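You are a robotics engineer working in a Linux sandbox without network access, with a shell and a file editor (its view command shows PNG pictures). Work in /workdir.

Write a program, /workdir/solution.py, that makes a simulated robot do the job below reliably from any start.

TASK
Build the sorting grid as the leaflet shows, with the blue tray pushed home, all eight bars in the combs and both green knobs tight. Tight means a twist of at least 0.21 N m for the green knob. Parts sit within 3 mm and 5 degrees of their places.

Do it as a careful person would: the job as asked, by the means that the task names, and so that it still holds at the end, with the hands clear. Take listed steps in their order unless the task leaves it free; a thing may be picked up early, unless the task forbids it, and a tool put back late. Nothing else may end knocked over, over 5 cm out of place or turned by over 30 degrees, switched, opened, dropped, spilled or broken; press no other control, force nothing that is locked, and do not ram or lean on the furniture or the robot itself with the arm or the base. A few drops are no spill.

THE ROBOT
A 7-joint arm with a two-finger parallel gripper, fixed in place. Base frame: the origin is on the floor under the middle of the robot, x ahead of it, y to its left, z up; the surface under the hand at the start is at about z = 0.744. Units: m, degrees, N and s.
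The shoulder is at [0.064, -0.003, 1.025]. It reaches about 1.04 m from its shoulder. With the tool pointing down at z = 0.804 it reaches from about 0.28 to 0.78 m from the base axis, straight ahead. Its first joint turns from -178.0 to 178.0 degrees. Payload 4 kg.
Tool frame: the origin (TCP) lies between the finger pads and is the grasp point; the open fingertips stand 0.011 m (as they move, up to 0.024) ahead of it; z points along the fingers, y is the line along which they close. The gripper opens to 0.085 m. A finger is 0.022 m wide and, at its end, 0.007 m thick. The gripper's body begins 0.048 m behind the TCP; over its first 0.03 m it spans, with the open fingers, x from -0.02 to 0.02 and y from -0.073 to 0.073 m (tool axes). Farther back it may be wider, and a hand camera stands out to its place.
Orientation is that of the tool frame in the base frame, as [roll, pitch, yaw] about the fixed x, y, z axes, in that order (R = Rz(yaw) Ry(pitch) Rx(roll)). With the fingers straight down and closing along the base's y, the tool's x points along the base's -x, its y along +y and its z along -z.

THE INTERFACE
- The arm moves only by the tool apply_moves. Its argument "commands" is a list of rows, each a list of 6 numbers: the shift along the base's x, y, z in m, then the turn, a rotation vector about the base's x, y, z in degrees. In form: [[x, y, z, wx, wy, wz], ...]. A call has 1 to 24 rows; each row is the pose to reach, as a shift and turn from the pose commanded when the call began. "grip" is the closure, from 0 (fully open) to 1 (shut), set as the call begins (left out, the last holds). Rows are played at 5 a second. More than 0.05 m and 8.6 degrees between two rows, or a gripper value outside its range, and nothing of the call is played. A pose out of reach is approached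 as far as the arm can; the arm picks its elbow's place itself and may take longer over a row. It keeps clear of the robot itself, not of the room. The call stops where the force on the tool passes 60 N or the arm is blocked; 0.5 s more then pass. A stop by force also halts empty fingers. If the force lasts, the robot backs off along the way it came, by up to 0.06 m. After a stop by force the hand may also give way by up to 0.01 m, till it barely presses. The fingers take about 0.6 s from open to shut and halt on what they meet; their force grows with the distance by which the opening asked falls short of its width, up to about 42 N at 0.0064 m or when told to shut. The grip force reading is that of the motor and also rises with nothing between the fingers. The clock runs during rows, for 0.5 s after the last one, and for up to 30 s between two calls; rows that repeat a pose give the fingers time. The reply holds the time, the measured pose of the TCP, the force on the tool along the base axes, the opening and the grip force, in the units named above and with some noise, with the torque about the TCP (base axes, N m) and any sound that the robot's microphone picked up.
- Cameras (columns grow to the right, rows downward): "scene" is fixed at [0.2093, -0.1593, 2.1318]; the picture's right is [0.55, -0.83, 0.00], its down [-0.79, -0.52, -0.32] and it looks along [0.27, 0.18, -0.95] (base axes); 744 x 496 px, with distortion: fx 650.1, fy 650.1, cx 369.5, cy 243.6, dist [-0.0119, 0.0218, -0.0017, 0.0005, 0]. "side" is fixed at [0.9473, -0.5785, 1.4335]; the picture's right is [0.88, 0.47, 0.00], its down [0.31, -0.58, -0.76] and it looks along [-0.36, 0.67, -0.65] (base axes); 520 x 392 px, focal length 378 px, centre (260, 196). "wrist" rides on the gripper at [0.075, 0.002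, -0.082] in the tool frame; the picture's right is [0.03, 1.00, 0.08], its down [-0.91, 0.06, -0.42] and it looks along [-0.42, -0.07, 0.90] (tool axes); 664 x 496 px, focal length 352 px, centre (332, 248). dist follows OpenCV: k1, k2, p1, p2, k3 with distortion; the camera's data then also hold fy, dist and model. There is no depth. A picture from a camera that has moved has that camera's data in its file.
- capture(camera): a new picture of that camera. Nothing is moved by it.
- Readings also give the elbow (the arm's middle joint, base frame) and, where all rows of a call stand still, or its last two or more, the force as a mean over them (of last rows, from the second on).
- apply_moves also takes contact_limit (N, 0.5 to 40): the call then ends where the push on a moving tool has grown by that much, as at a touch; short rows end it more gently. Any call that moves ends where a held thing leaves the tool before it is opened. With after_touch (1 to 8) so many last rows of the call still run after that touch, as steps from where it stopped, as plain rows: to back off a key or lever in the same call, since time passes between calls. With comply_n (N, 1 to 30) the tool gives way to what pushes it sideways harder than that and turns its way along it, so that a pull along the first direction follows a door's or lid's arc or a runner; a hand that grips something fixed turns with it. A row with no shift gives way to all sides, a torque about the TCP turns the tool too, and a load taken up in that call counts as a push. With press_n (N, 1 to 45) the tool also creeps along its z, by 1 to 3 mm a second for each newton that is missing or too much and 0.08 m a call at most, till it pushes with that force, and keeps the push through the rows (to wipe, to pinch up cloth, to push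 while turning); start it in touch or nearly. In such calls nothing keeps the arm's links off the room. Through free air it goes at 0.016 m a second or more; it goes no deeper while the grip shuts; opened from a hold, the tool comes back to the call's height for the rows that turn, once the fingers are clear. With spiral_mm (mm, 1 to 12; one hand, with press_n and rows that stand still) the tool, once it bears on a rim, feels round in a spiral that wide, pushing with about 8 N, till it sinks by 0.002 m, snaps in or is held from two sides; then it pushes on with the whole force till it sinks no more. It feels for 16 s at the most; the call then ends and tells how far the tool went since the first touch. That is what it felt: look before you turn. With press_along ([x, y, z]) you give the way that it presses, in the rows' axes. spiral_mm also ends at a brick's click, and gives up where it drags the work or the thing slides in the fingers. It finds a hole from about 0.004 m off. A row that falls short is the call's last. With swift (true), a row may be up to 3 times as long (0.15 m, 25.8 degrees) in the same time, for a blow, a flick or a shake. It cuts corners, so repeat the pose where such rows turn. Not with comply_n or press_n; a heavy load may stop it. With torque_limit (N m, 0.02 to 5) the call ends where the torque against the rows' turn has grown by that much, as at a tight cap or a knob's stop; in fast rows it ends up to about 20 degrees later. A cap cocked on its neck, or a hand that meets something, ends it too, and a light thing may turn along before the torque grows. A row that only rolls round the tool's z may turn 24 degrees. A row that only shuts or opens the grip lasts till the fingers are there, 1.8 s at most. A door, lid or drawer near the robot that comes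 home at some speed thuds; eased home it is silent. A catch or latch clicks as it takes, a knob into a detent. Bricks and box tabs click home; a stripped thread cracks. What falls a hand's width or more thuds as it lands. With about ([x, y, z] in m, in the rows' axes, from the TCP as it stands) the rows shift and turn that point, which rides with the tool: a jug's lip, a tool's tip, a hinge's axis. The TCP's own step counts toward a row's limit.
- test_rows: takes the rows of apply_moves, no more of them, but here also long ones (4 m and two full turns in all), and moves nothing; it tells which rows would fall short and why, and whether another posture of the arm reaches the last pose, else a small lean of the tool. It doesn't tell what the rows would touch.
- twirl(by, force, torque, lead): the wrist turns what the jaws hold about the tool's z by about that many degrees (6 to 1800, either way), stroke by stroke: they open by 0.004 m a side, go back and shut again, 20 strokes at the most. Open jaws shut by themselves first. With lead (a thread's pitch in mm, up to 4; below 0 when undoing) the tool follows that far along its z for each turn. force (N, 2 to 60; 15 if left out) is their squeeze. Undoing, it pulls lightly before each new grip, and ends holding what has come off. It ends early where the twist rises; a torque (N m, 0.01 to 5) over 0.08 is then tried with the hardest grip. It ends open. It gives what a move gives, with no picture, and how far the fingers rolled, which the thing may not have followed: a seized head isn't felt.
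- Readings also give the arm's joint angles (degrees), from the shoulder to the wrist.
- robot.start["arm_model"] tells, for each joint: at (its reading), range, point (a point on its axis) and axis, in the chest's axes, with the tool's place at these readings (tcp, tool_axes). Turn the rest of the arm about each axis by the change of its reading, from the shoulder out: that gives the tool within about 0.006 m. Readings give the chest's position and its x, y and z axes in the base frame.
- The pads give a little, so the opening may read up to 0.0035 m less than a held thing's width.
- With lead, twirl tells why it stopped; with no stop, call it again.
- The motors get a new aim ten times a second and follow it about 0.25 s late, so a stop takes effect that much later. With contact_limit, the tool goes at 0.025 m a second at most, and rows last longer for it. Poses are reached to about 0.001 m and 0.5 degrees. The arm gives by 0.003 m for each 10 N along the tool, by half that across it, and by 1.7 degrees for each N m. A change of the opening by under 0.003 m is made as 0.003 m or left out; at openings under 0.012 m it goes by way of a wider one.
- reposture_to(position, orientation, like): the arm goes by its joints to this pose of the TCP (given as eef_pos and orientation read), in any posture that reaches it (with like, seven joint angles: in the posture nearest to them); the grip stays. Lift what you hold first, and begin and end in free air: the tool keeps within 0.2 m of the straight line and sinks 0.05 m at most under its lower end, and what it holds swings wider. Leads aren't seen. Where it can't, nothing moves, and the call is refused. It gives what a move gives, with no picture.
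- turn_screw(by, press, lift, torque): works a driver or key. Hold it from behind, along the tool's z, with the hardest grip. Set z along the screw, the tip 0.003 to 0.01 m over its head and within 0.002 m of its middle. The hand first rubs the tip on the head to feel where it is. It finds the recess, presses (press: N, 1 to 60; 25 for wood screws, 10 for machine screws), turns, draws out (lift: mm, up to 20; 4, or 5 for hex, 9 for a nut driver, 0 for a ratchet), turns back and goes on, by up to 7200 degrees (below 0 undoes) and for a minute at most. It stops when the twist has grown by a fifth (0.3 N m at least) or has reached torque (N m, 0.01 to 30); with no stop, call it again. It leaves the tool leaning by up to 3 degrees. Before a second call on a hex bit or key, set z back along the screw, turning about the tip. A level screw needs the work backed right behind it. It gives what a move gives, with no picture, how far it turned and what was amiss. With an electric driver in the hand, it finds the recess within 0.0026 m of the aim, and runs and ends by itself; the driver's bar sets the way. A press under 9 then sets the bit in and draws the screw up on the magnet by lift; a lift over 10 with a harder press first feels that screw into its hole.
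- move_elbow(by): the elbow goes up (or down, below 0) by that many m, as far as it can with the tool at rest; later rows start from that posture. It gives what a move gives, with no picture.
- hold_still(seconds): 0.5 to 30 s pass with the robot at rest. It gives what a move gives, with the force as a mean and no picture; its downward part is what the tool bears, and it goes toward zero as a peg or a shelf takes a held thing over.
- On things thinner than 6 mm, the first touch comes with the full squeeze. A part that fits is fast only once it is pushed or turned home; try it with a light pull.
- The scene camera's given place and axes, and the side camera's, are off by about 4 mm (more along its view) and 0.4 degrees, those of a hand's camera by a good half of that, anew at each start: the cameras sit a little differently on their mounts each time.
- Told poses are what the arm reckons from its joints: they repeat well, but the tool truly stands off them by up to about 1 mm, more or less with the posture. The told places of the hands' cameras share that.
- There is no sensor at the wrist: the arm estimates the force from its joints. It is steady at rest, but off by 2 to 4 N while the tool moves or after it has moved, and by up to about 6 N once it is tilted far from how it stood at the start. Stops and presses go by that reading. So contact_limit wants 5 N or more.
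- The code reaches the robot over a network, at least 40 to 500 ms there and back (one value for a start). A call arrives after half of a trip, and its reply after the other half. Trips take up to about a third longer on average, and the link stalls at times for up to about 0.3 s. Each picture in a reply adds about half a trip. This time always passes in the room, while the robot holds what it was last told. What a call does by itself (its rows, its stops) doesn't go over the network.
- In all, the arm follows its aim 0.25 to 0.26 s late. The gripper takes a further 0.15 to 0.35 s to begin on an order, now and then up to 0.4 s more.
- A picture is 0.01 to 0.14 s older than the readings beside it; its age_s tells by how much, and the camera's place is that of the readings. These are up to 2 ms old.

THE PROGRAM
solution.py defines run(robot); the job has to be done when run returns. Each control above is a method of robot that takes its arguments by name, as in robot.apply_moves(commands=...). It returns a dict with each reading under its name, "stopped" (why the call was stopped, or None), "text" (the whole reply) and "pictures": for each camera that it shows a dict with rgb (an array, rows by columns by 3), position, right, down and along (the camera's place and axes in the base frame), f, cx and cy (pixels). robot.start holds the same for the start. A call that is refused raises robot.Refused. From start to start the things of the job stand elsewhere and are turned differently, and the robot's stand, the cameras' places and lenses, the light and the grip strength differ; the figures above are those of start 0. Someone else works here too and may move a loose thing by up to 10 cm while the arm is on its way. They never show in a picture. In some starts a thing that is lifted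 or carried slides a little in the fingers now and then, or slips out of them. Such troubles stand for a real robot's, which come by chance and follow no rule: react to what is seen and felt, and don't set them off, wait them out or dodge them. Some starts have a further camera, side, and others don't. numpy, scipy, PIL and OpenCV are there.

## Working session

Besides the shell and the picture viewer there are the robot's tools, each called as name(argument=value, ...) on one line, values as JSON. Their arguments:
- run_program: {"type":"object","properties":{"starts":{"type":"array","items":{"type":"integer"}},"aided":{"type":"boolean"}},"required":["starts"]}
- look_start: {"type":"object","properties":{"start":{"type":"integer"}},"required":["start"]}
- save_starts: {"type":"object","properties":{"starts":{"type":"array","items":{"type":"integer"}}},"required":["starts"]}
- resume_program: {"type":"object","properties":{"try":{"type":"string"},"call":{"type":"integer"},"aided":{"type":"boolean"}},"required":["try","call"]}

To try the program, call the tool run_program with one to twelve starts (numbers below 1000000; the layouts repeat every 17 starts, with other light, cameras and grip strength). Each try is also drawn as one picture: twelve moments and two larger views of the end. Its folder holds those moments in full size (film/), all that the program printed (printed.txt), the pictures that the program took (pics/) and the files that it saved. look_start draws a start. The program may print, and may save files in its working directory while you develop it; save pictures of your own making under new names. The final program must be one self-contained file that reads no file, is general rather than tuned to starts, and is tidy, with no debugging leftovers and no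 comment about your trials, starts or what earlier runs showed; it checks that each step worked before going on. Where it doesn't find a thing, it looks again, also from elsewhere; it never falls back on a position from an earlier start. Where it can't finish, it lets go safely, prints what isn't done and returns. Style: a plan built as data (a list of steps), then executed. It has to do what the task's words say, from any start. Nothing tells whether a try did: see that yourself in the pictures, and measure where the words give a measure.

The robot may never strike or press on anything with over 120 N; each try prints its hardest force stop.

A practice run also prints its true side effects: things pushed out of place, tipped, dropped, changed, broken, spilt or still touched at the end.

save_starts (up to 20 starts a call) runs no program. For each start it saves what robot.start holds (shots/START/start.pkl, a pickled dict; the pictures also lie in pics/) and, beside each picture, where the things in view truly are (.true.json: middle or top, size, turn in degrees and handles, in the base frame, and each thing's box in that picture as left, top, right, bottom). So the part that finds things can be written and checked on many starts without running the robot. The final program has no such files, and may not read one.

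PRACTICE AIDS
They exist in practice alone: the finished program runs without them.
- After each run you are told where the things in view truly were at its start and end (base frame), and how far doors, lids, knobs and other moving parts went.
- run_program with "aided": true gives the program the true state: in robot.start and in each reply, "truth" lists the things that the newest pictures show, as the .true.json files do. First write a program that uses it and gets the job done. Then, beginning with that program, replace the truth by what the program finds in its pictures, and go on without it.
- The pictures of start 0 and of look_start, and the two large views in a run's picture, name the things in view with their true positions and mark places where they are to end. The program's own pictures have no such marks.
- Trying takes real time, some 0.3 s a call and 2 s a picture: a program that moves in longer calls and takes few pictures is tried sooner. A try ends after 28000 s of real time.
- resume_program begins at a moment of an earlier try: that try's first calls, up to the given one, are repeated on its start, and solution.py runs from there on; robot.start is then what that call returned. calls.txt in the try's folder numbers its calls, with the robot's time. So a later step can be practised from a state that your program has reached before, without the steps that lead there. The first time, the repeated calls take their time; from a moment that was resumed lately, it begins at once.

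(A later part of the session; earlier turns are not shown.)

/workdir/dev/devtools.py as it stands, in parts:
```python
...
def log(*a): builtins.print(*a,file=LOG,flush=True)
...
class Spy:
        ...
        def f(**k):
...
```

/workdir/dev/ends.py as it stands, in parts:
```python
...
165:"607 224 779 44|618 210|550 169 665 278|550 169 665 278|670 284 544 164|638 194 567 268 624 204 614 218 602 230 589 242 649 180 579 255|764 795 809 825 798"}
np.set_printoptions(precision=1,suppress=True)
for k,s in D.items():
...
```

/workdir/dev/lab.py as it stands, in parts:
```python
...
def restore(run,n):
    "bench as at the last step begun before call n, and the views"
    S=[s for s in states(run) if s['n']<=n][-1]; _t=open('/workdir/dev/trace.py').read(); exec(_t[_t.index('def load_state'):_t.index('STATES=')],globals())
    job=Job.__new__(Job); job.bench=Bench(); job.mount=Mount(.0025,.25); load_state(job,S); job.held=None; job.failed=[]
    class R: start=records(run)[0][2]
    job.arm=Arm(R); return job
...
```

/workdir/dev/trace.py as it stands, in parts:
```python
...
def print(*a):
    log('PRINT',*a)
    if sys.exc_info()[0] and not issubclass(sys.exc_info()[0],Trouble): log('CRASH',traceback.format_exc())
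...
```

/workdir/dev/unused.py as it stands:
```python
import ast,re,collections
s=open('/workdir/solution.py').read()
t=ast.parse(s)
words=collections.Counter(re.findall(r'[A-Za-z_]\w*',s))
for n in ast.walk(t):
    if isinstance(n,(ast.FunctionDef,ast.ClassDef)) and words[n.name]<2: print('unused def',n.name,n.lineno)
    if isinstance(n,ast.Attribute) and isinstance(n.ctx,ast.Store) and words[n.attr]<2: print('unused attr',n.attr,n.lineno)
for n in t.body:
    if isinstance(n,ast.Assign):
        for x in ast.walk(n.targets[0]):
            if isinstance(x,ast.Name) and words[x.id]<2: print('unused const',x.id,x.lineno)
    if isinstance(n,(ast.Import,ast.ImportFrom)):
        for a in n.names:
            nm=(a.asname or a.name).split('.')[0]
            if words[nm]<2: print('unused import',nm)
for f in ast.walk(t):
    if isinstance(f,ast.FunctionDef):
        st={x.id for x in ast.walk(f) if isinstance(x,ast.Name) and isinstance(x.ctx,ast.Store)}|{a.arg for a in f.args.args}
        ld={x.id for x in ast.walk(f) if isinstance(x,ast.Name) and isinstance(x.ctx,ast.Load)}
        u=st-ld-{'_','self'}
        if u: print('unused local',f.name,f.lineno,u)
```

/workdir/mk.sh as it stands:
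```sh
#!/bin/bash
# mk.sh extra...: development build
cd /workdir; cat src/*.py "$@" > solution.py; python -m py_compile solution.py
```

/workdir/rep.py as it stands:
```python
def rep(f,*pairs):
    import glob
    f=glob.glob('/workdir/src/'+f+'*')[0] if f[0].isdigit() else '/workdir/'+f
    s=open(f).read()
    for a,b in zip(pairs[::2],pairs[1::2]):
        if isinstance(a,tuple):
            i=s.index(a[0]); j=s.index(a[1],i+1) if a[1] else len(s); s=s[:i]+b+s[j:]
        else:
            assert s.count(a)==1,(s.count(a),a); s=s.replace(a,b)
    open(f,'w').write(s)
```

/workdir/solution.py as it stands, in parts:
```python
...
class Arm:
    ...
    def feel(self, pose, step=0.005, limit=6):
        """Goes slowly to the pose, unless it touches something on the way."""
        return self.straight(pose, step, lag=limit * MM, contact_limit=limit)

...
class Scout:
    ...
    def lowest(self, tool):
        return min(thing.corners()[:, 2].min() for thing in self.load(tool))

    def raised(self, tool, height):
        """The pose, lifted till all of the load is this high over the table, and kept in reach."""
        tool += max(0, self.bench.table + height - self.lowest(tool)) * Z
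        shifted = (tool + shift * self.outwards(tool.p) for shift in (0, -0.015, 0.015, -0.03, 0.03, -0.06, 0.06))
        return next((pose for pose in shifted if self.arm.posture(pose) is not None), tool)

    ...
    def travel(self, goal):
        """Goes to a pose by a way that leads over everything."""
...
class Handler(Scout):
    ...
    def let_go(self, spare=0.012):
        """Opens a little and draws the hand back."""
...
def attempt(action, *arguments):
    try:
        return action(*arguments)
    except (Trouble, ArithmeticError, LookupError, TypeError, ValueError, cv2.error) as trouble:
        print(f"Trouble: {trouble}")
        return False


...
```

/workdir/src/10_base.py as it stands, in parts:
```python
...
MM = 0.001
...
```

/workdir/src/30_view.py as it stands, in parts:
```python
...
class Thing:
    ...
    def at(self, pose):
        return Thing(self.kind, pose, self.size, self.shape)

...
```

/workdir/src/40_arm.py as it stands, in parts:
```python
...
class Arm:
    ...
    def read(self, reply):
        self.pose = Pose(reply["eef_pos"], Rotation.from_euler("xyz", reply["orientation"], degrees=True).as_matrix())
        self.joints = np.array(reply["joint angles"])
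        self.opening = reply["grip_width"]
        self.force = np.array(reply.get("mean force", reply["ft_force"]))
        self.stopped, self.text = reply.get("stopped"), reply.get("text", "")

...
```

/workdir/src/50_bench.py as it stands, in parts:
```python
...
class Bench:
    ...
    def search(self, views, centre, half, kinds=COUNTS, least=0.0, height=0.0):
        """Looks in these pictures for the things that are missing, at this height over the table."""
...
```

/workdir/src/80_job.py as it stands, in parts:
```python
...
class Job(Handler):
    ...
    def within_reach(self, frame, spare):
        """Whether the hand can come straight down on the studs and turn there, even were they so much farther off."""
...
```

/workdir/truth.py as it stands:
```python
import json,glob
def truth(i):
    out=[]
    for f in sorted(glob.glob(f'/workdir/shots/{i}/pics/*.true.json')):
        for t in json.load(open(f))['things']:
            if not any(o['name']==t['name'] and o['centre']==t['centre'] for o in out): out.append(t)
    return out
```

```bash
cd /workdir && for r in 027_start131 026_start114 023_start97; do grep -A7 "within reach" runs/$r/log.txt | grep -E "=====|limit': 38" | cut -c1-170; done; cat > dev/reach.py <<'E'
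exec(open('/workdir/dev/lab.py').read())
for run in ('027_start131','026_start114'):
    n=int(re.search(r'within reach #(\d+)',open(f'/workdir/runs/{run}/log.txt').read())[1])
    job=restore(run,n); f=job.bench.frame; way=-f.pose.x
    print(run,f.pose.p,[(d,max([s for s in range(-30,40,2) if job.within_reach(f.at(f.pose+d*MM*way),s*MM)],default=None)) for d in (0,10,20,25,30,35,40,45,50)])
E
python dev/reach.py
```

```text
===== have the frame within reach #89 t224/256
  # 94 apply (24, [-25.5, -25.0, 0.0, 0.0, 0.0, 0.0]) {'contact_limit': 38} t241/276 [591.6 212.1 797. ] F [ 9.  10.1 -1. ] w0.0   
  # 95 apply (15, [-19.3, -21.6, -1.8, -0.3, 0.5, -0.3]) {'contact_limit': 38} t245/286 [573.3 190.6 795.6] F [ 9.1 10.1 -1.3] w0.0   
===== have the frame within reach #90 t188/213
  # 95 apply (24, [-25.5, -24.9, 0.0, 0.0, 0.0, 0.0]) {'contact_limit': 38} t204/228 [591.9 210.9 797. ] F [ 9.8 10.5  0.5] w0.4   
  # 96 apply (15, [-19.6, -21.3, -2.3, -0.4, 0.5, -0.1]) {'contact_limit': 38} t207/235 [573.5 190.7 794.7] F [12.6 11.6 -1. ] w0.0   
===== have the frame within reach #90 t212/223
  # 95 apply (24, [-25.5, -24.9, 0.0, 0.0, 0.0, 0.0]) {'contact_limit': 38} t228/239 [592.  209.9 796.4] F [ 8.  7. -1.] w0.0   
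  # 96 apply (15, [-19.8, -21.0, -2.4, -0.5, 0.4, -0.2]) {'contact_limit': 38} t232/246 [573.6 190.  794.4] F [ 9.6  9.  -0.8] w0.0   
027_start131 [0.64 0.26 0.74] [(0, -10), (10, 0), (20, 8), (25, 14), (30, 18), (35, 22), (40, 28), (45, 32), (50, 36)]
026_start114 [0.64 0.26 0.74] [(0, -10), (10, 0), (20, 10), (25, 14), (30, 18), (35, 24), (40, 28), (45, 32), (50, 38)]
```

```bash
cd /workdir && grep -A9 "def set_down" src/70_hands.py; grep -A14 "def let_go" src/70_hands.py; grep -A8 "def feel" src/40_arm.py; grep -h -A5 "def raised" src/*.py
```

```text
    def set_down(self, pose):
        """Lowers the held thing from over the pose till it stands, and lets go."""
        if self.bring(pose + 0.008 * Z):
            lowest = self.held.at(pose).corners()[:, 2].min()
            self.bring(pose + (self.bench.table - lowest - 0.002) * Z, step=1.5 * MM, turning=False)
        self.let_go(0.008)

    def set_aside(self, *kept_free):
        """Puts the held part where it is easy to pick up. One that is still tilted then tips the rest of the way."""
        arm, thing = self.arm, self.held
    def let_go(self, spare=0.012):
        """Opens a little and draws the hand back."""
        arm = self.arm
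        self.held.move(arm.pose @ self.hold)
        back = -arm.pose.z if self.held.pose.z[2] < 0.8 else unit(Z - arm.pose.y * arm.pose.y[2])
        self.held = None
        arm.grip(arm.opening + spare)
        arm.straight(arm.aim + 0.03 * back, 0.01)

    def set_down(self, pose):
        """Lowers the held thing from over the pose till it stands, and lets go."""
        if self.bring(pose + 0.008 * Z):
            lowest = self.held.at(pose).corners()[:, 2].min()
            self.bring(pose + (self.bench.table - lowest - 0.002) * Z, step=1.5 * MM, turning=False)
        self.let_go(0.008)
    def feel(self, pose, step=0.005, limit=6):
        """Goes slowly to the pose, unless it touches something on the way."""
        return self.straight(pose, step, lag=limit * MM, contact_limit=limit)

    def twirl(self, degrees):
        """Screws down what is between the fingers, and returns the twist that stopped it, if any."""
        self.call("twirl", by=degrees, force=15, torque=FIRM_TWIST, lead=THREAD_LEAD)
        slipped_at = re.search(r"([\d.]+) N m", self.stopped or "")
        return float(slipped_at[1]) if slipped_at else FIRM_TWIST * ("torque" in (self.stopped or ""))
    def raised(self, tool, height):
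        """The pose, lifted till all of the load is this high over the table, and kept in reach."""
        tool += max(0, self.bench.table + height - self.lowest(tool)) * Z
        shifted = (tool + shift * self.outwards(tool.p) for shift in (0, -0.015, 0.015, -0.03, 0.03, -0.06, 0.06))
        return next((pose for pose in shifted if self.arm.posture(pose) is not None), tool)
```

```bash
cd /workdir && cp solution.py old/solution_v1_18of18.py && python - <<'E'
from rep import rep
rep('80',"""            distance = next((d for d in np.arange(0.01, 0.08, 0.01)
                             if self.within_reach(frame.at(frame.pose + d * way), 0.022)), 0.08)
""","""            distance = next((d for d in np.arange(0.01, LONGEST_PULL, 0.01)
                             if self.within_reach(frame.at(frame.pose + d * way), 0.022)), LONGEST_PULL)
""",
"""BAR_SEAT = 12.0             # mm over a comb's underside
""","""BAR_SEAT = 12.0             # mm over a comb's underside
LONGEST_PULL = 0.033        # m: leaves the frame within 5 cm of where it stood
""",
"""        self.travel(self.raised(self.arm.aim, 0.22))
        return True
""","""        self.travel(self.raised(self.arm.aim, 0.22))
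        return True

    def unload(self):
        \"\"\"Lowers what is still held till it bears on something, and lets go.\"\"\"
        arm = self.arm
        if self.held:
            arm.feel(arm.aim + (self.bench.table - self.lowest(arm.aim)) * Z)
            self.let_go()
""",
"""            attempt(job.withdraw)
""","""            attempt(job.unload)
            attempt(job.withdraw)
""")
E
grep -h -A5 "def lowest" src/*.py; ./mk.sh; python dev/unused.py; awk 'length>120' solution.py | wc -l; md5sum solution.py
```

```text
    def lowest(self, tool):
        return min(thing.corners()[:, 2].min() for thing in self.load(tool))

    def raised(self, tool, height):
        """The pose, lifted till all of the load is this high over the table, and kept in reach."""
        tool += max(0, self.bench.table + height - self.lowest(tool)) * Z
unused def __matmul__ 94
unused def __add__ 99
0
8d154b706593cda73005d4e96ba0b0cc  solution.py
```

run_program(starts=[199,216,167,168,169,170,171,173,174,177,179,181], aided=false)

```text
start 199: the program ran to its end; ended at 1283 s after 523 calls; force stops 0; side effects: none; picture: runs/031_start199/film.png
truly, at the start (base frame, m): brown grid frame middle [0.64, 0.256, 0.779], turned 44.0 degrees; blue catch tray middle [0.48, 0.145, 0.756], turned 45.0 degrees; black comb middle [0.282, 0.3, 0.755], turned 31.0 degrees; yellow clamp strip middle [0.359, 0.327, 0.758], turned 48.0 degrees; grid bar middle [0.515, 0.381, 0.754], turned -36.0 degrees; grid bar middle [0.324, 0.504, 0.744], turned 105.0 degrees; grid bar middle [0.477, 0.472, 0.76], turned 132.0 degrees; grid bar middle [0.508, 0.501, 0.76], turned 131.0 degrees; black comb middle [0.553, -0.03, 0.755], turned 36.0 degrees; yellow clamp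 strip middle [0.649, 0.003, 0.758], turned 46.0 degrees; grid bar middle [0.828, 0.013, 0.747], turned 149.0 degrees; grid bar middle [0.726, -0.062, 0.751], turned -120.0 degrees; grid bar middle [0.704, 0.072, 0.744], turned -47.0 degrees; grid bar middle [0.911, 0.163, 0.744], turned -127.0 degrees; green knob middle [0.362, 0.211, 0.748], turned 60.0 degrees; green knob middle [0.714, -0.166, 0.748], turned -50.0 degrees
truly, at the end (base frame, m): brown grid frame middle [0.611, 0.227, 0.779], turned 44.0 degrees; blue catch tray middle [0.622, 0.214, 0.764], turned 44.0 degrees; black comb middle [0.555, 0.172, 0.795], turned -136.0 degrees; yellow clamp strip middle [0.555, 0.172, 0.809], turned -136.0 degrees; grid bar middle [0.64, 0.195, 0.798], turned 44.0 degrees; grid bar middle [0.57, 0.27, 0.798], turned 44.0 degrees; grid bar middle [0.629, 0.208, 0.798], turned 44.0 degrees; grid bar middle [0.618, 0.221, 0.798], turned 44.0 degrees; black comb middle [0.668, 0.282, 0.795], turned 44.0 degrees; yellow clamp strip middle [0.669, 0.282, 0.809], turned 44.0 degrees; grid bar middle [0.606, 0.234, 0.798], turned -136.0 degrees; grid bar middle [0.582, 0.258, 0.798], turned -136.0 degrees; grid bar middle [0.653, 0.184, 0.798], turned 44.0 degrees; grid bar middle [0.594, 0.246, 0.798], turned -136.0 degrees; green knob middle [0.673, 0.287, 0.825], turned 147.0 degrees; green knob middle [0.549, 0.167, 0.825], turned 93.0 degrees
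The sorting grid is built.

start 216: the program ran to its end; ended at 1321 s after 522 calls; force stops 0; side effects: none; picture: runs/031_start216/film.png
truly, at the start (base frame, m): brown grid frame middle [0.64, 0.255, 0.779], turned 44.0 degrees; blue catch tray middle [0.48, 0.145, 0.756], turned 45.0 degrees; black comb middle [0.282, 0.3, 0.755], turned 31.0 degrees; yellow clamp strip middle [0.359, 0.327, 0.758], turned 48.0 degrees; grid bar middle [0.515, 0.381, 0.754], turned -36.0 degrees; grid bar middle [0.324, 0.504, 0.744], turned 105.0 degrees; grid bar middle [0.477, 0.472, 0.76], turned 132.0 degrees; grid bar middle [0.508, 0.5, 0.76], turned 131.0 degrees; black comb middle [0.553, -0.03, 0.755], turned 36.0 degrees; yellow clamp strip middle [0.649, 0.003, 0.758], turned 46.0 degrees; grid bar middle [0.828, 0.013, 0.747], turned 149.0 degrees; grid bar middle [0.726, -0.062, 0.751], turned -120.0 degrees; grid bar middle [0.704, 0.072, 0.744], turned -47.0 degrees; grid bar middle [0.911, 0.163, 0.744], turned -127.0 degrees; green knob middle [0.363, 0.211, 0.748], turned 60.0 degrees; green knob middle [0.714, -0.166, 0.748], turned -50.0 degrees
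truly, at the end (base frame, m): brown grid frame middle [0.612, 0.227, 0.779], turned 44.0 degrees; blue catch tray middle [0.623, 0.214, 0.764], turned 44.0 degrees; black comb middle [0.555, 0.173, 0.795], turned -137.0 degrees; yellow clamp strip middle [0.554, 0.173, 0.809], turned -136.0 degrees; grid bar middle [0.641, 0.197, 0.798], turned 44.0 degrees; grid bar middle [0.57, 0.271, 0.798], turned 44.0 degrees; grid bar middle [0.63, 0.21, 0.798], turned 44.0 degrees; grid bar middle [0.618, 0.222, 0.798], turned 44.0 degrees; black comb middle [0.668, 0.282, 0.795], turned 44.0 degrees; yellow clamp strip middle [0.668, 0.282, 0.809], turned 44.0 degrees; grid bar middle [0.604, 0.233, 0.798], turned -136.0 degrees; grid bar middle [0.583, 0.259, 0.798], turned -136.0 degrees; grid bar middle [0.654, 0.185, 0.798], turned 44.0 degrees; grid bar middle [0.595, 0.247, 0.798], turned -136.0 degrees; green knob middle [0.674, 0.287, 0.825], turned 167.0 degrees; green knob middle [0.549, 0.168, 0.825], turned 60.0 degrees
The sorting grid is built.

start 167: the program ran to its end; ended at 1213 s after 520 calls; force stops 0; side effects: none; picture: runs/031_start167/film.png
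truly, at the start (base frame, m): brown grid frame middle [0.517, -0.081, 0.785], turned -85.0 degrees; blue catch tray middle [0.343, -0.108, 0.76], turned -1.0 degrees; black comb middle [0.321, 0.157, 0.759], turned -179.0 degrees; yellow clamp strip middle [0.415, 0.11, 0.763], turned 1.0 degrees; grid bar middle [0.317, 0.285, 0.748], turned -7.0 degrees; grid bar middle [0.546, 0.157, 0.764], turned 97.0 degrees; grid bar middle [0.588, 0.162, 0.764], turned 97.0 degrees; grid bar middle [0.689, 0.177, 0.752], turned 175.0 degrees; black comb middle [0.302, -0.426, 0.759], turned -2.0 degrees; yellow clamp strip middle [0.41, -0.298, 0.763], turned -175.0 degrees; grid bar middle [0.648, -0.197, 0.748], turned -85.0 degrees; grid bar middle [0.532, -0.31, 0.764], turned -89.0 degrees; grid bar middle [0.495, -0.422, 0.757], turned 78.0 degrees; grid bar middle [0.681, -0.369, 0.748], turned 56.0 degrees; green knob middle [0.436, 0.264, 0.752], turned 87.0 degrees; green knob middle [0.55, -0.423, 0.752], turned -154.0 degrees
truly, at the end (base frame, m): brown grid frame middle [0.517, -0.081, 0.785], turned -85.0 degrees; blue catch tray middle [0.499, -0.084, 0.769], turned -85.0 degrees; black comb middle [0.524, -0.164, 0.801], turned -85.0 degrees; yellow clamp strip middle [0.524, -0.163, 0.816], turned -85.0 degrees; grid bar middle [0.454, -0.087, 0.804], turned -85.0 degrees; grid bar middle [0.544, -0.08, 0.804], turned -85.0 degrees; grid bar middle [0.526, -0.081, 0.805], turned -85.0 degrees; grid bar middle [0.508, -0.083, 0.804], turned -85.0 degrees; black comb middle [0.51, 0.001, 0.801], turned 95.0 degrees; yellow clamp strip middle [0.509, 0.001, 0.816], turned 95.0 degrees; grid bar middle [0.579, -0.076, 0.804], turned -85.0 degrees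; grid bar middle [0.562, -0.078, 0.805], turned -85.0 degrees; grid bar middle [0.472, -0.085, 0.804], turned 95.0 degrees; grid bar middle [0.49, -0.084, 0.804], turned 95.0 degrees; green knob middle [0.509, 0.009, 0.833], turned 62.0 degrees; green knob middle [0.525, -0.172, 0.833], turned -136.0 degrees
The sorting grid is built.

start 168: the program ran to its end; ended at 1198 s after 507 calls; force stops 0; side effects: none; picture: runs/031_start168/film.png
truly, at the start (base frame, m): brown grid frame middle [0.566, 0.39, 0.782], turned 143.0 degrees; blue catch tray middle [0.401, 0.247, 0.757], turned 42.0 degrees; black comb middle [0.231, 0.411, 0.755], turned 42.0 degrees; yellow clamp strip middle [0.315, 0.436, 0.758], turned 55.0 degrees; grid bar middle [0.668, 0.192, 0.762], turned 137.0 degrees; grid bar middle [0.215, 0.584, 0.745], turned -154.0 degrees; grid bar middle [0.728, 0.256, 0.762], turned 137.0 degrees; grid bar middle [0.367, 0.692, 0.745], turned 10.0 degrees; black comb middle [0.559, 0.087, 0.755], turned 58.0 degrees; yellow clamp strip middle [0.584, 0.137, 0.758], turned -121.0 degrees; grid bar middle [0.344, 0.505, 0.762], turned 138.0 degrees; grid bar middle [0.373, 0.538, 0.762], turned 138.0 degrees; grid bar middle [0.777, 0.068, 0.745], turned 75.0 degrees; grid bar middle [0.433, 0.605, 0.762], turned 138.0 degrees; green knob middle [0.168, 0.38, 0.749], turned 153.0 degrees; green knob middle [0.675, -0.039, 0.749], turned 32.0 degrees
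truly, at the end (base frame, m): brown grid frame middle [0.566, 0.39, 0.782], turned 143.0 degrees; blue catch tray middle [0.577, 0.404, 0.766], turned 143.0 degrees; black comb middle [0.633, 0.34, 0.799], turned -37.0 degrees; yellow clamp strip middle [0.499, 0.44, 0.814], turned 143.0 degrees; grid bar middle [0.594, 0.427, 0.802], turned 143.0 degrees; grid bar middle [0.528, 0.34, 0.802], turned 143.0 degrees; grid bar middle [0.604, 0.441, 0.802], turned 143.0 degrees; grid bar middle [0.551, 0.368, 0.802], turned -37.0 degrees; black comb middle [0.499, 0.44, 0.799], turned 143.0 degrees; yellow clamp strip middle [0.633, 0.34, 0.814], turned -37.0 degrees; grid bar middle [0.572, 0.397, 0.802], turned -37.0 degrees; grid bar middle [0.582, 0.412, 0.802], turned -37.0 degrees; grid bar middle [0.539, 0.355, 0.802], turned -37.0 degrees; grid bar middle [0.561, 0.383, 0.802], turned -37.0 degrees; green knob middle [0.493, 0.445, 0.83], turned -80.0 degrees; green knob middle [0.639, 0.335, 0.83], turned -157.0 degrees
The sorting grid is built.

start 169: the program ran to its end; ended at 1230 s after 539 calls; force stops 0; side effects: none; picture: runs/031_start169/film.png
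truly, at the start (base frame, m): brown grid frame middle [0.514, -0.2, 0.775], turned 84.0 degrees; blue catch tray middle [0.335, -0.199, 0.752], turned -3.0 degrees; black comb middle [0.304, 0.049, 0.752], turned 168.0 degrees; yellow clamp strip middle [0.375, -0.002, 0.756], turned 10.0 degrees; grid bar middle [0.446, 0.058, 0.741], turned -109.0 degrees; grid bar middle [0.575, 0.121, 0.741], turned -7.0 degrees; grid bar middle [0.557, 0.024, 0.756], turned 71.0 degrees; grid bar middle [0.596, 0.011, 0.756], turned 71.0 degrees; black comb middle [0.268, -0.386, 0.752], turned -16.0 degrees; yellow clamp strip middle [0.358, -0.377, 0.756], turned 145.0 degrees; grid bar middle [0.405, -0.587, 0.741], turned -25.0 degrees; grid bar middle [0.501, -0.392, 0.755], turned 102.0 degrees; grid bar middle [0.469, -0.53, 0.741], turned 170.0 degrees; grid bar middle [0.553, -0.434, 0.756], turned 81.0 degrees; green knob middle [0.372, 0.159, 0.745], turned -144.0 degrees; green knob middle [0.328, -0.475, 0.753], turned -65.0 degrees
truly, at the end (base frame, m): brown grid frame middle [0.513, -0.2, 0.775], turned 84.0 degrees; blue catch tray middle [0.53, -0.201, 0.76], turned 84.0 degrees; black comb middle [0.506, -0.275, 0.79], turned -96.0 degrees; yellow clamp strip middle [0.506, -0.275, 0.804], turned -96.0 degrees; grid bar middle [0.505, -0.2, 0.793], turned 85.0 degrees; grid bar middle [0.489, -0.197, 0.793], turned -96.0 degrees; grid bar middle [0.538, -0.203, 0.793], turned -96.0 degrees; grid bar middle [0.554, -0.204, 0.793], turned -96.0 degrees; black comb middle [0.521, -0.124, 0.79], turned 84.0 degrees; yellow clamp strip middle [0.521, -0.125, 0.804], turned 84.0 degrees; grid bar middle [0.456, -0.195, 0.793], turned -96.0 degrees; grid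 bar middle [0.57, -0.206, 0.793], turned 84.0 degrees; grid bar middle [0.472, -0.196, 0.793], turned 84.0 degrees; grid bar middle [0.521, -0.201, 0.793], turned 84.0 degrees; green knob middle [0.505, -0.282, 0.818], turned 33.0 degrees; green knob middle [0.522, -0.117, 0.818], turned -136.0 degrees
The sorting grid is built.

start 170: the program ran to its end; ended at 1315 s after 523 calls; force stops 0; side effects: none; picture: runs/031_start170/film.png
truly, at the start (base frame, m): brown grid frame middle [0.624, 0.186, 0.783], turned -52.0 degrees; blue catch tray middle [0.507, 0.076, 0.761], turned 45.0 degrees; black comb middle [0.299, 0.202, 0.76], turned -147.0 degrees; yellow clamp strip middle [0.356, 0.243, 0.764], turned 11.0 degrees; grid bar middle [0.471, 0.294, 0.754], turned 102.0 degrees; grid bar middle [0.299, 0.397, 0.75], turned 26.0 degrees; grid bar middle [0.386, 0.385, 0.754], turned 40.0 degrees; grid bar middle [0.584, 0.501, 0.75], turned -104.0 degrees; black comb middle [0.643, -0.151, 0.76], turned 41.0 degrees; yellow clamp strip middle [0.672, -0.098, 0.764], turned 35.0 degrees; grid bar middle [0.752, 0.105, 0.75], turned 30.0 degrees; grid bar middle [0.774, -0.256, 0.75], turned -143.0 degrees; grid bar middle [0.799, -0.134, 0.75], turned -55.0 degrees; grid bar middle [0.91, 0.041, 0.75], turned 121.0 degrees; green knob middle [0.38, 0.12, 0.754], turned -79.0 degrees; green knob middle [0.543, -0.064, 0.754], turned -128.0 degrees
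truly, at the end (base frame, m): brown grid frame middle [0.624, 0.187, 0.783], turned -52.0 degrees; blue catch tray middle [0.612, 0.176, 0.769], turned -52.0 degrees; black comb middle [0.67, 0.128, 0.798], turned -52.0 degrees; yellow clamp strip middle [0.67, 0.128, 0.812], turned -52.0 degrees; grid bar middle [0.656, 0.212, 0.801], turned -52.0 degrees; grid bar middle [0.592, 0.162, 0.801], turned -52.0 degrees; grid bar middle [0.644, 0.202, 0.801], turned -52.0 degrees; grid bar middle [0.631, 0.192, 0.801], turned 128.0 degrees; black comb middle [0.578, 0.246, 0.798], turned 128.0 degrees; yellow clamp strip middle [0.578, 0.246, 0.812], turned 128.0 degrees; grid bar middle [0.668, 0.222, 0.801], turned -52.0 degrees; grid bar middle [0.58, 0.152, 0.801], turned 128.0 degrees; grid bar middle [0.605, 0.173, 0.801], turned -52.0 degrees; grid bar middle [0.618, 0.182, 0.801], turned -52.0 degrees; green knob middle [0.674, 0.122, 0.826], turned -178.0 degrees; green knob middle [0.574, 0.251, 0.826], turned -164.0 degrees
The sorting grid is built.

start 171: the program ran to its end; ended at 1122 s after 517 calls; force stops 0; side effects: none; picture: runs/031_start171/film.png
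truly, at the start (base frame, m): brown grid frame middle [0.539, 0.348, 0.79], turned -40.0 degrees; blue catch tray middle [0.424, 0.19, 0.765], turned 56.0 degrees; black comb middle [0.237, 0.287, 0.764], turned -116.0 degrees; yellow clamp strip middle [0.26, 0.383, 0.768], turned 42.0 degrees; grid bar middle [0.308, 0.586, 0.752], turned 61.0 degrees; grid bar middle [0.407, 0.475, 0.769], turned 128.0 degrees; grid bar middle [0.488, 0.562, 0.752], turned -37.0 degrees; grid bar middle [0.414, 0.553, 0.769], turned 141.0 degrees; black comb middle [0.703, -0.072, 0.763], turned 57.0 degrees; yellow clamp strip middle [0.649, 0.094, 0.768], turned 44.0 degrees; grid bar middle [0.819, 0.135, 0.752], turned 42.0 degrees; grid bar middle [0.625, 0.168, 0.756], turned 176.0 degrees; grid bar middle [0.74, 0.245, 0.769], turned 140.0 degrees; grid bar middle [0.769, 0.279, 0.769], turned 140.0 degrees; green knob middle [0.135, 0.396, 0.765], turned -123.0 degrees; green knob middle [0.584, 0.075, 0.765], turned -25.0 degrees
truly, at the end (base frame, m): brown grid frame middle [0.538, 0.348, 0.79], turned -40.0 degrees; blue catch tray middle [0.526, 0.335, 0.774], turned -40.0 degrees; black comb middle [0.604, 0.294, 0.807], turned -40.0 degrees; yellow clamp strip middle [0.474, 0.402, 0.822], turned 140.0 degrees; grid bar middle [0.509, 0.314, 0.81], turned -40.0 degrees; grid bar middle [0.579, 0.399, 0.81], turned 140.0 degrees; grid bar middle [0.558, 0.369, 0.81], turned 140.0 degrees; grid bar middle [0.533, 0.342, 0.81], turned -40.0 degrees; black comb middle [0.475, 0.403, 0.807], turned 140.0 degrees; yellow clamp strip middle [0.604, 0.294, 0.822], turned -40.0 degrees; grid bar middle [0.499, 0.299, 0.81], turned -40.0 degrees; grid bar middle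 [0.57, 0.382, 0.81], turned 139.0 degrees; grid bar middle [0.545, 0.355, 0.81], turned 140.0 degrees; grid bar middle [0.522, 0.326, 0.81], turned 140.0 degrees; green knob middle [0.468, 0.408, 0.839], turned 86.0 degrees; green knob middle [0.609, 0.288, 0.839], turned -136.0 degrees
The sorting grid is built.

start 173: the program ran to its end; ended at 1201 s after 512 calls; force stops 0; side effects: none; picture: runs/031_start173/film.png
truly, at the start (base frame, m): brown grid frame middle [0.568, 0.313, 0.787], turned -44.0 degrees; blue catch tray middle [0.425, 0.153, 0.765], turned -123.0 degrees; black comb middle [0.195, 0.298, 0.756], turned -140.0 degrees; yellow clamp strip middle [0.287, 0.371, 0.768], turned 61.0 degrees; grid bar middle [0.689, 0.117, 0.769], turned 139.0 degrees; grid bar middle [0.716, 0.148, 0.769], turned 139.0 degrees; grid bar middle [0.743, 0.179, 0.769], turned 139.0 degrees; grid bar middle [0.367, 0.43, 0.753], turned 132.0 degrees; black comb middle [0.631, -0.126, 0.762], turned 4.0 degrees; yellow clamp strip middle [0.619, 0.069, 0.768], turned 32.0 degrees; grid bar middle [0.386, 0.515, 0.769], turned 127.0 degrees; grid bar middle [0.419, 0.539, 0.769], turned 127.0 degrees; grid bar middle [0.552, -0.003, 0.761], turned 154.0 degrees; grid bar middle [0.688, 0.06, 0.753], turned 138.0 degrees; green knob middle [0.226, 0.459, 0.765], turned -118.0 degrees; green knob middle [0.531, -0.07, 0.757], turned -47.0 degrees
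truly, at the end (base frame, m): brown grid frame middle [0.568, 0.313, 0.787], turned -44.0 degrees; blue catch tray middle [0.558, 0.3, 0.772], turned -44.0 degrees; black comb middle [0.624, 0.261, 0.803], turned -44.0 degrees; yellow clamp strip middle [0.513, 0.367, 0.816], turned 136.0 degrees; grid bar middle [0.587, 0.331, 0.805], turned 136.0 degrees; grid bar middle [0.598, 0.343, 0.805], turned 136.0 degrees; grid bar middle [0.61, 0.354, 0.805], turned 136.0 degrees; grid bar middle [0.576, 0.318, 0.806], turned -44.0 degrees; black comb middle [0.514, 0.366, 0.803], turned 136.0 degrees; yellow clamp strip middle [0.624, 0.261, 0.816], turned -44.0 degrees; grid bar middle [0.552, 0.294, 0.805], turned -44.0 degrees; grid bar middle [0.563, 0.308, 0.805], turned -44.0 degrees; grid bar middle [0.528, 0.272, 0.805], turned 136.0 degrees; grid bar middle [0.541, 0.283, 0.805], turned 136.0 degrees; green knob middle [0.629, 0.255, 0.831], turned -52.0 degrees; green knob middle [0.508, 0.371, 0.831], turned 96.0 degrees
The sorting grid is built.

start 174: the program ran to its end; ended at 1343 s after 531 calls; force stops 0; side effects: none; picture: runs/031_start174/film.png
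truly, at the start (base frame, m): brown grid frame middle [0.611, 0.267, 0.784], turned 139.0 degrees; blue catch tray middle [0.477, 0.11, 0.76], turned 39.0 degrees; black comb middle [0.268, 0.254, 0.758], turned -134.0 degrees; yellow clamp strip middle [0.328, 0.31, 0.762], turned -131.0 degrees; grid bar middle [0.305, 0.44, 0.747], turned 118.0 degrees; grid bar middle [0.438, 0.265, 0.747], turned -133.0 degrees; grid bar middle [0.458, 0.433, 0.764], turned -17.0 degrees; grid bar middle [0.486, 0.554, 0.747], turned 132.0 degrees; black comb middle [0.572, -0.053, 0.758], turned -134.0 degrees; yellow clamp strip middle [0.659, 0.014, 0.762], turned 13.0 degrees; grid bar middle [0.906, 0.131, 0.747], turned -51.0 degrees; grid bar middle [0.81, -0.087, 0.749], turned -55.0 degrees; grid bar middle [0.79, 0.122, 0.764], turned 118.0 degrees; grid bar middle [0.752, 0.057, 0.763], turned 123.0 degrees; green knob middle [0.231, 0.354, 0.76], turned -136.0 degrees; green knob middle [0.675, -0.139, 0.76], turned 81.0 degrees
truly, at the end (base frame, m): brown grid frame middle [0.611, 0.267, 0.784], turned 139.0 degrees; blue catch tray middle [0.622, 0.281, 0.768], turned 139.0 degrees; black comb middle [0.673, 0.214, 0.801], turned -41.0 degrees; yellow clamp strip middle [0.673, 0.213, 0.816], turned -41.0 degrees; grid bar middle [0.582, 0.234, 0.804], turned -41.0 degrees; grid bar middle [0.653, 0.315, 0.804], turned 139.0 degrees; grid bar middle [0.641, 0.302, 0.804], turned -41.0 degrees; grid bar middle [0.606, 0.261, 0.804], turned -41.0 degrees; black comb middle [0.548, 0.323, 0.801], turned 139.0 degrees; yellow clamp strip middle [0.549, 0.321, 0.816], turned 139.0 degrees; grid bar middle [0.593, 0.248, 0.804], turned 139.0 degrees; grid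 bar middle [0.571, 0.219, 0.804], turned -41.0 degrees; grid bar middle [0.629, 0.288, 0.804], turned 139.0 degrees; grid bar middle [0.617, 0.274, 0.804], turned 139.0 degrees; green knob middle [0.542, 0.327, 0.832], turned 28.0 degrees; green knob middle [0.679, 0.208, 0.832], turned -44.0 degrees
The sorting grid is built.

start 177: the program ran to its end; ended at 1335 s after 542 calls; force stops 0; side effects: none; picture: runs/031_start177/film.png
truly, at the start (base frame, m): brown grid frame middle [0.586, 0.407, 0.781], turned -51.0 degrees; blue catch tray middle [0.413, 0.273, 0.759], turned 74.0 degrees; black comb middle [0.715, 0.197, 0.759], turned -125.0 degrees; yellow clamp strip middle [0.772, 0.254, 0.763], turned 76.0 degrees; grid bar middle [0.373, 0.484, 0.763], turned -56.0 degrees; grid bar middle [0.145, 0.558, 0.748], turned -115.0 degrees; grid bar middle [0.438, 0.528, 0.763], turned -56.0 degrees; grid bar middle [0.266, 0.566, 0.748], turned 43.0 degrees; black comb middle [0.653, -0.038, 0.755], turned 19.0 degrees; yellow clamp strip middle [0.6, 0.131, 0.763], turned 50.0 degrees; grid bar middle [0.215, 0.377, 0.763], turned 133.0 degrees; grid bar middle [0.22, 0.429, 0.762], turned -50.0 degrees; grid bar middle [0.626, 0.199, 0.748], turned -53.0 degrees; grid bar middle [0.301, 0.456, 0.763], turned 133.0 degrees; green knob middle [0.136, 0.456, 0.752], turned 128.0 degrees; green knob middle [0.691, 0.087, 0.76], turned 21.0 degrees
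truly, at the end (base frame, m): brown grid frame middle [0.586, 0.407, 0.781], turned -50.0 degrees; blue catch tray middle [0.573, 0.397, 0.766], turned -50.0 degrees; black comb middle [0.632, 0.351, 0.795], turned -50.0 degrees; yellow clamp strip middle [0.631, 0.351, 0.808], turned -51.0 degrees; grid bar middle [0.604, 0.421, 0.798], turned 129.0 degrees; grid bar middle [0.543, 0.373, 0.798], turned 130.0 degrees; grid bar middle [0.628, 0.442, 0.798], turned 129.0 degrees; grid bar middle [0.58, 0.401, 0.798], turned -50.0 degrees; black comb middle [0.54, 0.463, 0.795], turned 129.0 degrees; yellow clamp strip middle [0.54, 0.463, 0.808], turned 129.0 degrees; grid bar middle [0.556, 0.382, 0.798], turned -50.0 degrees; grid bar middle [0.567, 0.393, 0.798], turned 129.0 degrees; grid bar middle [0.616, 0.431, 0.798], turned -51.0 degrees; grid bar middle [0.593, 0.412, 0.798], turned -50.0 degrees; green knob middle [0.535, 0.468, 0.822], turned 8.0 degrees; green knob middle [0.636, 0.345, 0.822], turned -29.0 degrees
The sorting grid is built.

start 179: the program ran to its end; ended at 1605 s after 644 calls; force stops 0; side effects: none; picture: runs/031_start179/film.png
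truly, at the start (base frame, m): brown grid frame middle [0.596, 0.319, 0.772], turned -29.0 degrees; blue catch tray middle [0.486, 0.176, 0.749], turned -138.0 degrees; black comb middle [0.633, -0.017, 0.746], turned 67.0 degrees; yellow clamp strip middle [0.7, 0.056, 0.751], turned 41.0 degrees; grid bar middle [0.394, 0.384, 0.737], turned -40.0 degrees; grid bar middle [0.41, 0.473, 0.753], turned -38.0 degrees; grid bar middle [0.562, 0.508, 0.737], turned -36.0 degrees; grid bar middle [0.445, 0.611, 0.737], turned -155.0 degrees; black comb middle [0.227, 0.33, 0.747], turned 54.0 degrees; yellow clamp strip middle [0.279, 0.369, 0.751], turned -133.0 degrees; grid bar middle [0.755, 0.154, 0.753], turned 136.0 degrees; grid bar middle [0.934, 0.265, 0.737], turned -90.0 degrees; grid bar middle [0.881, 0.135, 0.737], turned 22.0 degrees; grid bar middle [0.788, 0.343, 0.737], turned -41.0 degrees; green knob middle [0.287, 0.514, 0.741], turned -78.0 degrees; green knob middle [0.315, 0.26, 0.749], turned 92.0 degrees
truly, at the end (base frame, m): brown grid frame middle [0.596, 0.319, 0.772], turned -29.0 degrees; blue catch tray middle [0.587, 0.304, 0.757], turned -29.0 degrees; black comb middle [0.527, 0.357, 0.788], turned 151.0 degrees; yellow clamp strip middle [0.664, 0.281, 0.802], turned -29.0 degrees; grid bar middle [0.607, 0.343, 0.79], turned -29.0 degrees; grid bar middle [0.599, 0.327, 0.79], turned 151.0 degrees; grid bar middle [0.625, 0.372, 0.79], turned -29.0 degrees; grid bar middle [0.59, 0.313, 0.79], turned -29.0 degrees; black comb middle [0.665, 0.282, 0.788], turned -29.0 degrees; yellow clamp strip middle [0.527, 0.357, 0.802], turned 151.0 degrees; grid bar middle [0.566, 0.268, 0.79], turned 151.0 degrees; grid bar middle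 [0.576, 0.282, 0.79], turned -29.0 degrees; grid bar middle [0.585, 0.297, 0.79], turned -29.0 degrees; grid bar middle [0.616, 0.357, 0.79], turned -29.0 degrees; green knob middle [0.521, 0.36, 0.817], turned 136.0 degrees; green knob middle [0.671, 0.277, 0.817], turned -33.0 degrees
Trouble: the comb slipped out of the fingers
Trouble: the bar slipped out of the fingers
Trouble: the strip slipped out of the fingers
The sorting grid is built.

start 181: the program ran to its end; ended at 1273 s after 569 calls; force stops 0; side effects: none; picture: runs/031_start181/film.png
truly, at the start (base frame, m): brown grid frame middle [0.232, 0.577, 0.774], turned 0.0 degrees; blue catch tray middle [0.211, 0.369, 0.751], turned 88.0 degrees; black comb middle [-0.047, 0.317, 0.75], turned -85.0 degrees; yellow clamp strip middle [0.012, 0.418, 0.754], turned 92.0 degrees; grid bar middle [-0.01, 0.495, 0.755], turned -169.0 degrees; grid bar middle [-0.018, 0.535, 0.755], turned -169.0 degrees; grid bar middle [0.096, 0.556, 0.74], turned -89.0 degrees; grid bar middle [-0.121, 0.665, 0.74], turned 46.0 degrees; black comb middle [0.415, 0.337, 0.75], turned -74.0 degrees; yellow clamp strip middle [0.414, 0.396, 0.754], turned 97.0 degrees; grid bar middle [0.472, 0.672, 0.744], turned -115.0 degrees; grid bar middle [0.604, 0.366, 0.74], turned -108.0 degrees; grid bar middle [0.426, 0.463, 0.74], turned -9.0 degrees; grid bar middle [0.576, 0.551, 0.74], turned 87.0 degrees; green knob middle [-0.147, 0.349, 0.744], turned 168.0 degrees; green knob middle [0.278, 0.465, 0.744], turned 176.0 degrees
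truly, at the end (base frame, m): brown grid frame middle [0.232, 0.577, 0.774], turned 0.0 degrees; blue catch tray middle [0.232, 0.561, 0.759], turned 0.0 degrees; black comb middle [0.155, 0.577, 0.79], turned -180.0 degrees; yellow clamp strip middle [0.155, 0.577, 0.803], turned -180.0 degrees; grid bar middle [0.233, 0.586, 0.792], turned 1.0 degrees; grid bar middle [0.233, 0.602, 0.792], turned 1.0 degrees; grid bar middle [0.233, 0.636, 0.792], turned -180.0 degrees; grid bar middle [0.233, 0.519, 0.792], turned 1.0 degrees; black comb middle [0.309, 0.578, 0.79], turned 0.0 degrees; yellow clamp strip middle [0.309, 0.578, 0.803], turned 0.0 degrees; grid bar middle [0.233, 0.553, 0.792], turned -179.0 degrees; grid bar middle [0.233, 0.537, 0.792], turned -179.0 degrees; grid bar middle [0.233, 0.619, 0.792], turned 1.0 degrees; grid bar middle [0.232, 0.57, 0.792], turned 1.0 degrees; green knob middle [0.148, 0.577, 0.818], turned -28.0 degrees; green knob middle [0.316, 0.578, 0.818], turned 98.0 degrees
Trouble: the bar slipped out of the fingers
The sorting grid is built.
```

```bash
cd /workdir && python - <<'E'
s=open('dev/ends.py').read()
new='''D={
166:"576 -137 782 13|580 -155|494 -156 658 -119|494 -156 658 -119|666 -117 486 -158|567 -93 585 -182 575 -129 571 -111 584 -164 578 -147 590 -200 562 -75|766 799 814 831 802",
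182:"606 220 779 44|617 207|549 165 662 276|550 165 663 275|668 281 544 160|637 191 564 264 623 202 613 215 601 227 588 239 648 178 577 252|764 795 809 825 798",
199:"611 227 779 44|622 214|555 172 668 282|555 172 669 282|673 287 549 167|640 195 570 270 629 208 618 221 606 234 582 258 653 184 594 246|764 795 809 825 798",
216:"612 227 779 44|623 214|555 173 668 282|554 173 668 282|674 287 549 168|641 197 570 271 630 210 618 222 604 233 583 259 654 185 595 247|764 795 809 825 798",
167:"517 -81 785 -85|499 -84|524 -164 510 1|524 -163 509 1|509 9 525 -172|454 -87 544 -80 526 -81 508 -83 579 -76 562 -78 472 -85 490 -84|769 801 816 833 804",
168:"566 390 782 143|577 404|633 340 499 440|499 440 633 340|493 445 639 335|594 427 528 340 604 441 551 368 572 397 582 412 539 355 561 383|766 799 814 830 802",
169:"513 -200 775 84|530 -201|506 -275 521 -124|506 -275 521 -125|505 -282 522 -117|505 -200 489 -197 538 -203 554 -204 456 -195 570 -206 472 -196 521 -201|760 790 804 818 793",
170:"624 187 783 -52|612 176|670 128 578 246|670 128 578 246|674 122 574 251|656 212 592 162 644 202 631 192 668 222 580 152 605 173 618 182|769 798 812 826 801",
171:"538 348 790 -40|526 335|604 294 475 403|474 402 604 294|468 408 609 288|509 314 579 399 558 369 533 342 499 299 570 382 545 355 522 326|774 807 822 839 810",
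173:"568 313 787 -44|558 300|624 261 514 366|513 367 624 261|629 255 508 371|587 331 598 343 610 354 576 318 552 294 563 308 528 272 541 283|772 803 816 831 805",
174:"611 267 784 139|622 281|673 214 548 323|673 213 549 321|542 327 679 208|582 234 653 315 641 302 606 261 593 248 571 219 629 288 617 274|768 801 816 832 804",
177:"586 407 781 -50|573 397|632 351 540 463|631 351 540 463|535 468 636 345|604 421 543 373 628 442 580 401 556 382 567 393 616 431 593 412|766 795 808 822 798",
179:"596 319 772 -29|587 304|527 357 665 282|664 281 527 357|521 360 671 277|607 343 599 327 625 372 590 313 566 268 576 282 585 297 616 357|757 788 802 817 790",
181:"232 577 774 0|232 561|155 577 309 578|155 577 309 578|148 577 316 578|233 586 233 602 233 636 233 519 233 553 233 537 233 619 232 570|759 790 803 818 792"}
'''
exec(s[:s.index('D={')]+new+s[s.index('np.set_printoptions'):])
E
md5sum solution.py runs/031_start181/solution.py; grep -n -i "truth\|open(\|pickle\|start [0-9]\|layout\|trial" solution.py | head
```

```text
166 size 1.073 tray [ -0.2 -17.2] comb 1.0 strip 1.0 knob 0.8 bars 1.9 z [-14.9  15.8  29.8  45.7  18.6]
182 size 1.007 tray [ -1.1 -16.9] comb 1.4 strip 1.0 knob 0.9 bars 2.2 z [-14.9  15.9  29.8  45.7  18.9]
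199 size 1.003 tray [ -1.1 -16.9] comb 0.8 strip 1.3 knob 0.1 bars 1.5 z [-15.   15.9  29.9  45.9  18.9]
216 size 1.003 tray [ -1.1 -16.9] comb 0.8 strip 1.5 knob 1.3 bars 2.1 z [-14.9  15.9  29.9  45.8  18.9]
167 size 1.056 tray [  1.4 -17.2] comb 0.8 strip 1.0 knob 0.5 bars 1.4 z [-15.1  15.1  29.3  45.4  18. ]
168 size 1.063 tray [ -0.4 -16.7] comb 0.4 strip 0.4 knob 0.0 bars 1.4 z [-15.1  16.   30.1  45.2  18.8]
169 size 0.964 tray [  0.8 -17.6] comb 1.0 strip 1.0 knob 0.8 bars 1.0 z [-15.6  15.6  30.1  44.6  18.7]
170 size 0.949 tray [  1.3 -17.1] comb 0.2 strip 0.2 knob 0.7 bars 0.9 z [-14.8  15.8  30.6  45.3  19. ]
171 size 1.076 tray [ -0.8 -16.4] comb 1.9 strip 1.2 knob 1.0 bars 2.8 z [-14.9  15.8  29.7  45.5  18.6]
173 size 0.975 tray [  1.8 -16.7] comb 1.5 strip 1.5 knob 0.7 bars 2.4 z [-15.4  16.4  29.8  45.1  18.5]
174 size 1.055 tray [  0.9 -16.9] comb 1.6 strip 0.7 knob 0.7 bars 1.4 z [-15.2  16.1  30.3  45.5  19. ]
177 size 0.925 tray [ -0.7 -17.7] comb 0.8 strip 1.8 knob 1.6 bars 1.6 z [-16.2  15.1  29.2  44.3  18.4]
179 size 0.997 tray [ -0.6 -17.5] comb 1.1 strip 0.5 knob 0.6 bars 2.4 z [-15.   16.1  30.1  45.1  18.1]
181 size 0.977 tray [  0.  -16.4] comb 1.0 strip 1.0 knob 1.0 bars 1.8 z [-15.4  16.4  29.7  45.   18.4]
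8d154b706593cda73005d4e96ba0b0cc  solution.py
8d154b706593cda73005d4e96ba0b0cc  runs/031_start181/solution.py
1868:        best = max(tried, key=lambda trial: trial.match + 0.05 * (trial is tried[0]) + 0.06 * (trial in tried[:2]))
```

View /workdir/runs/031_start179/film.png

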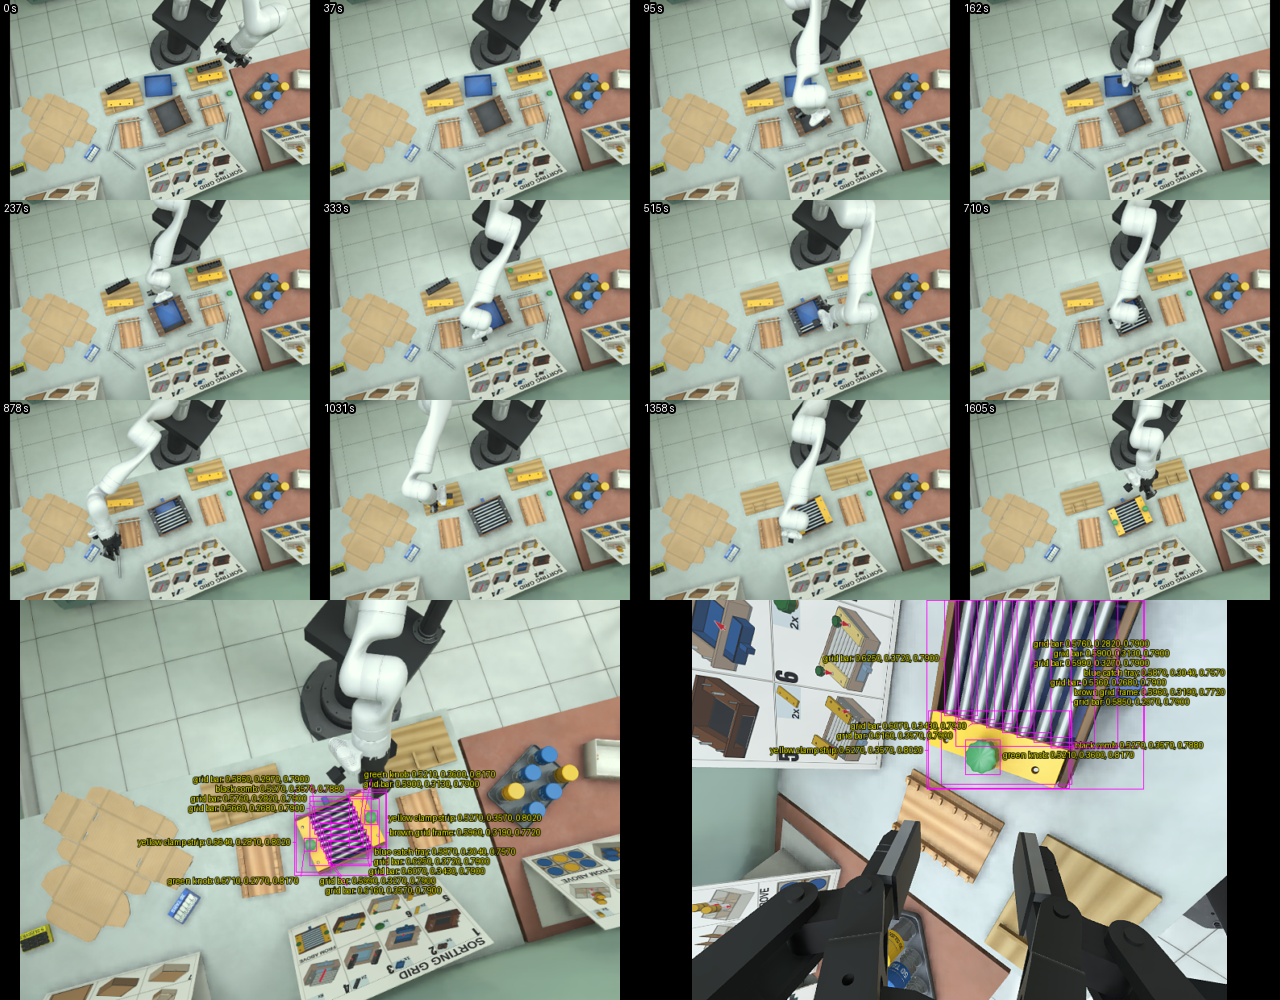

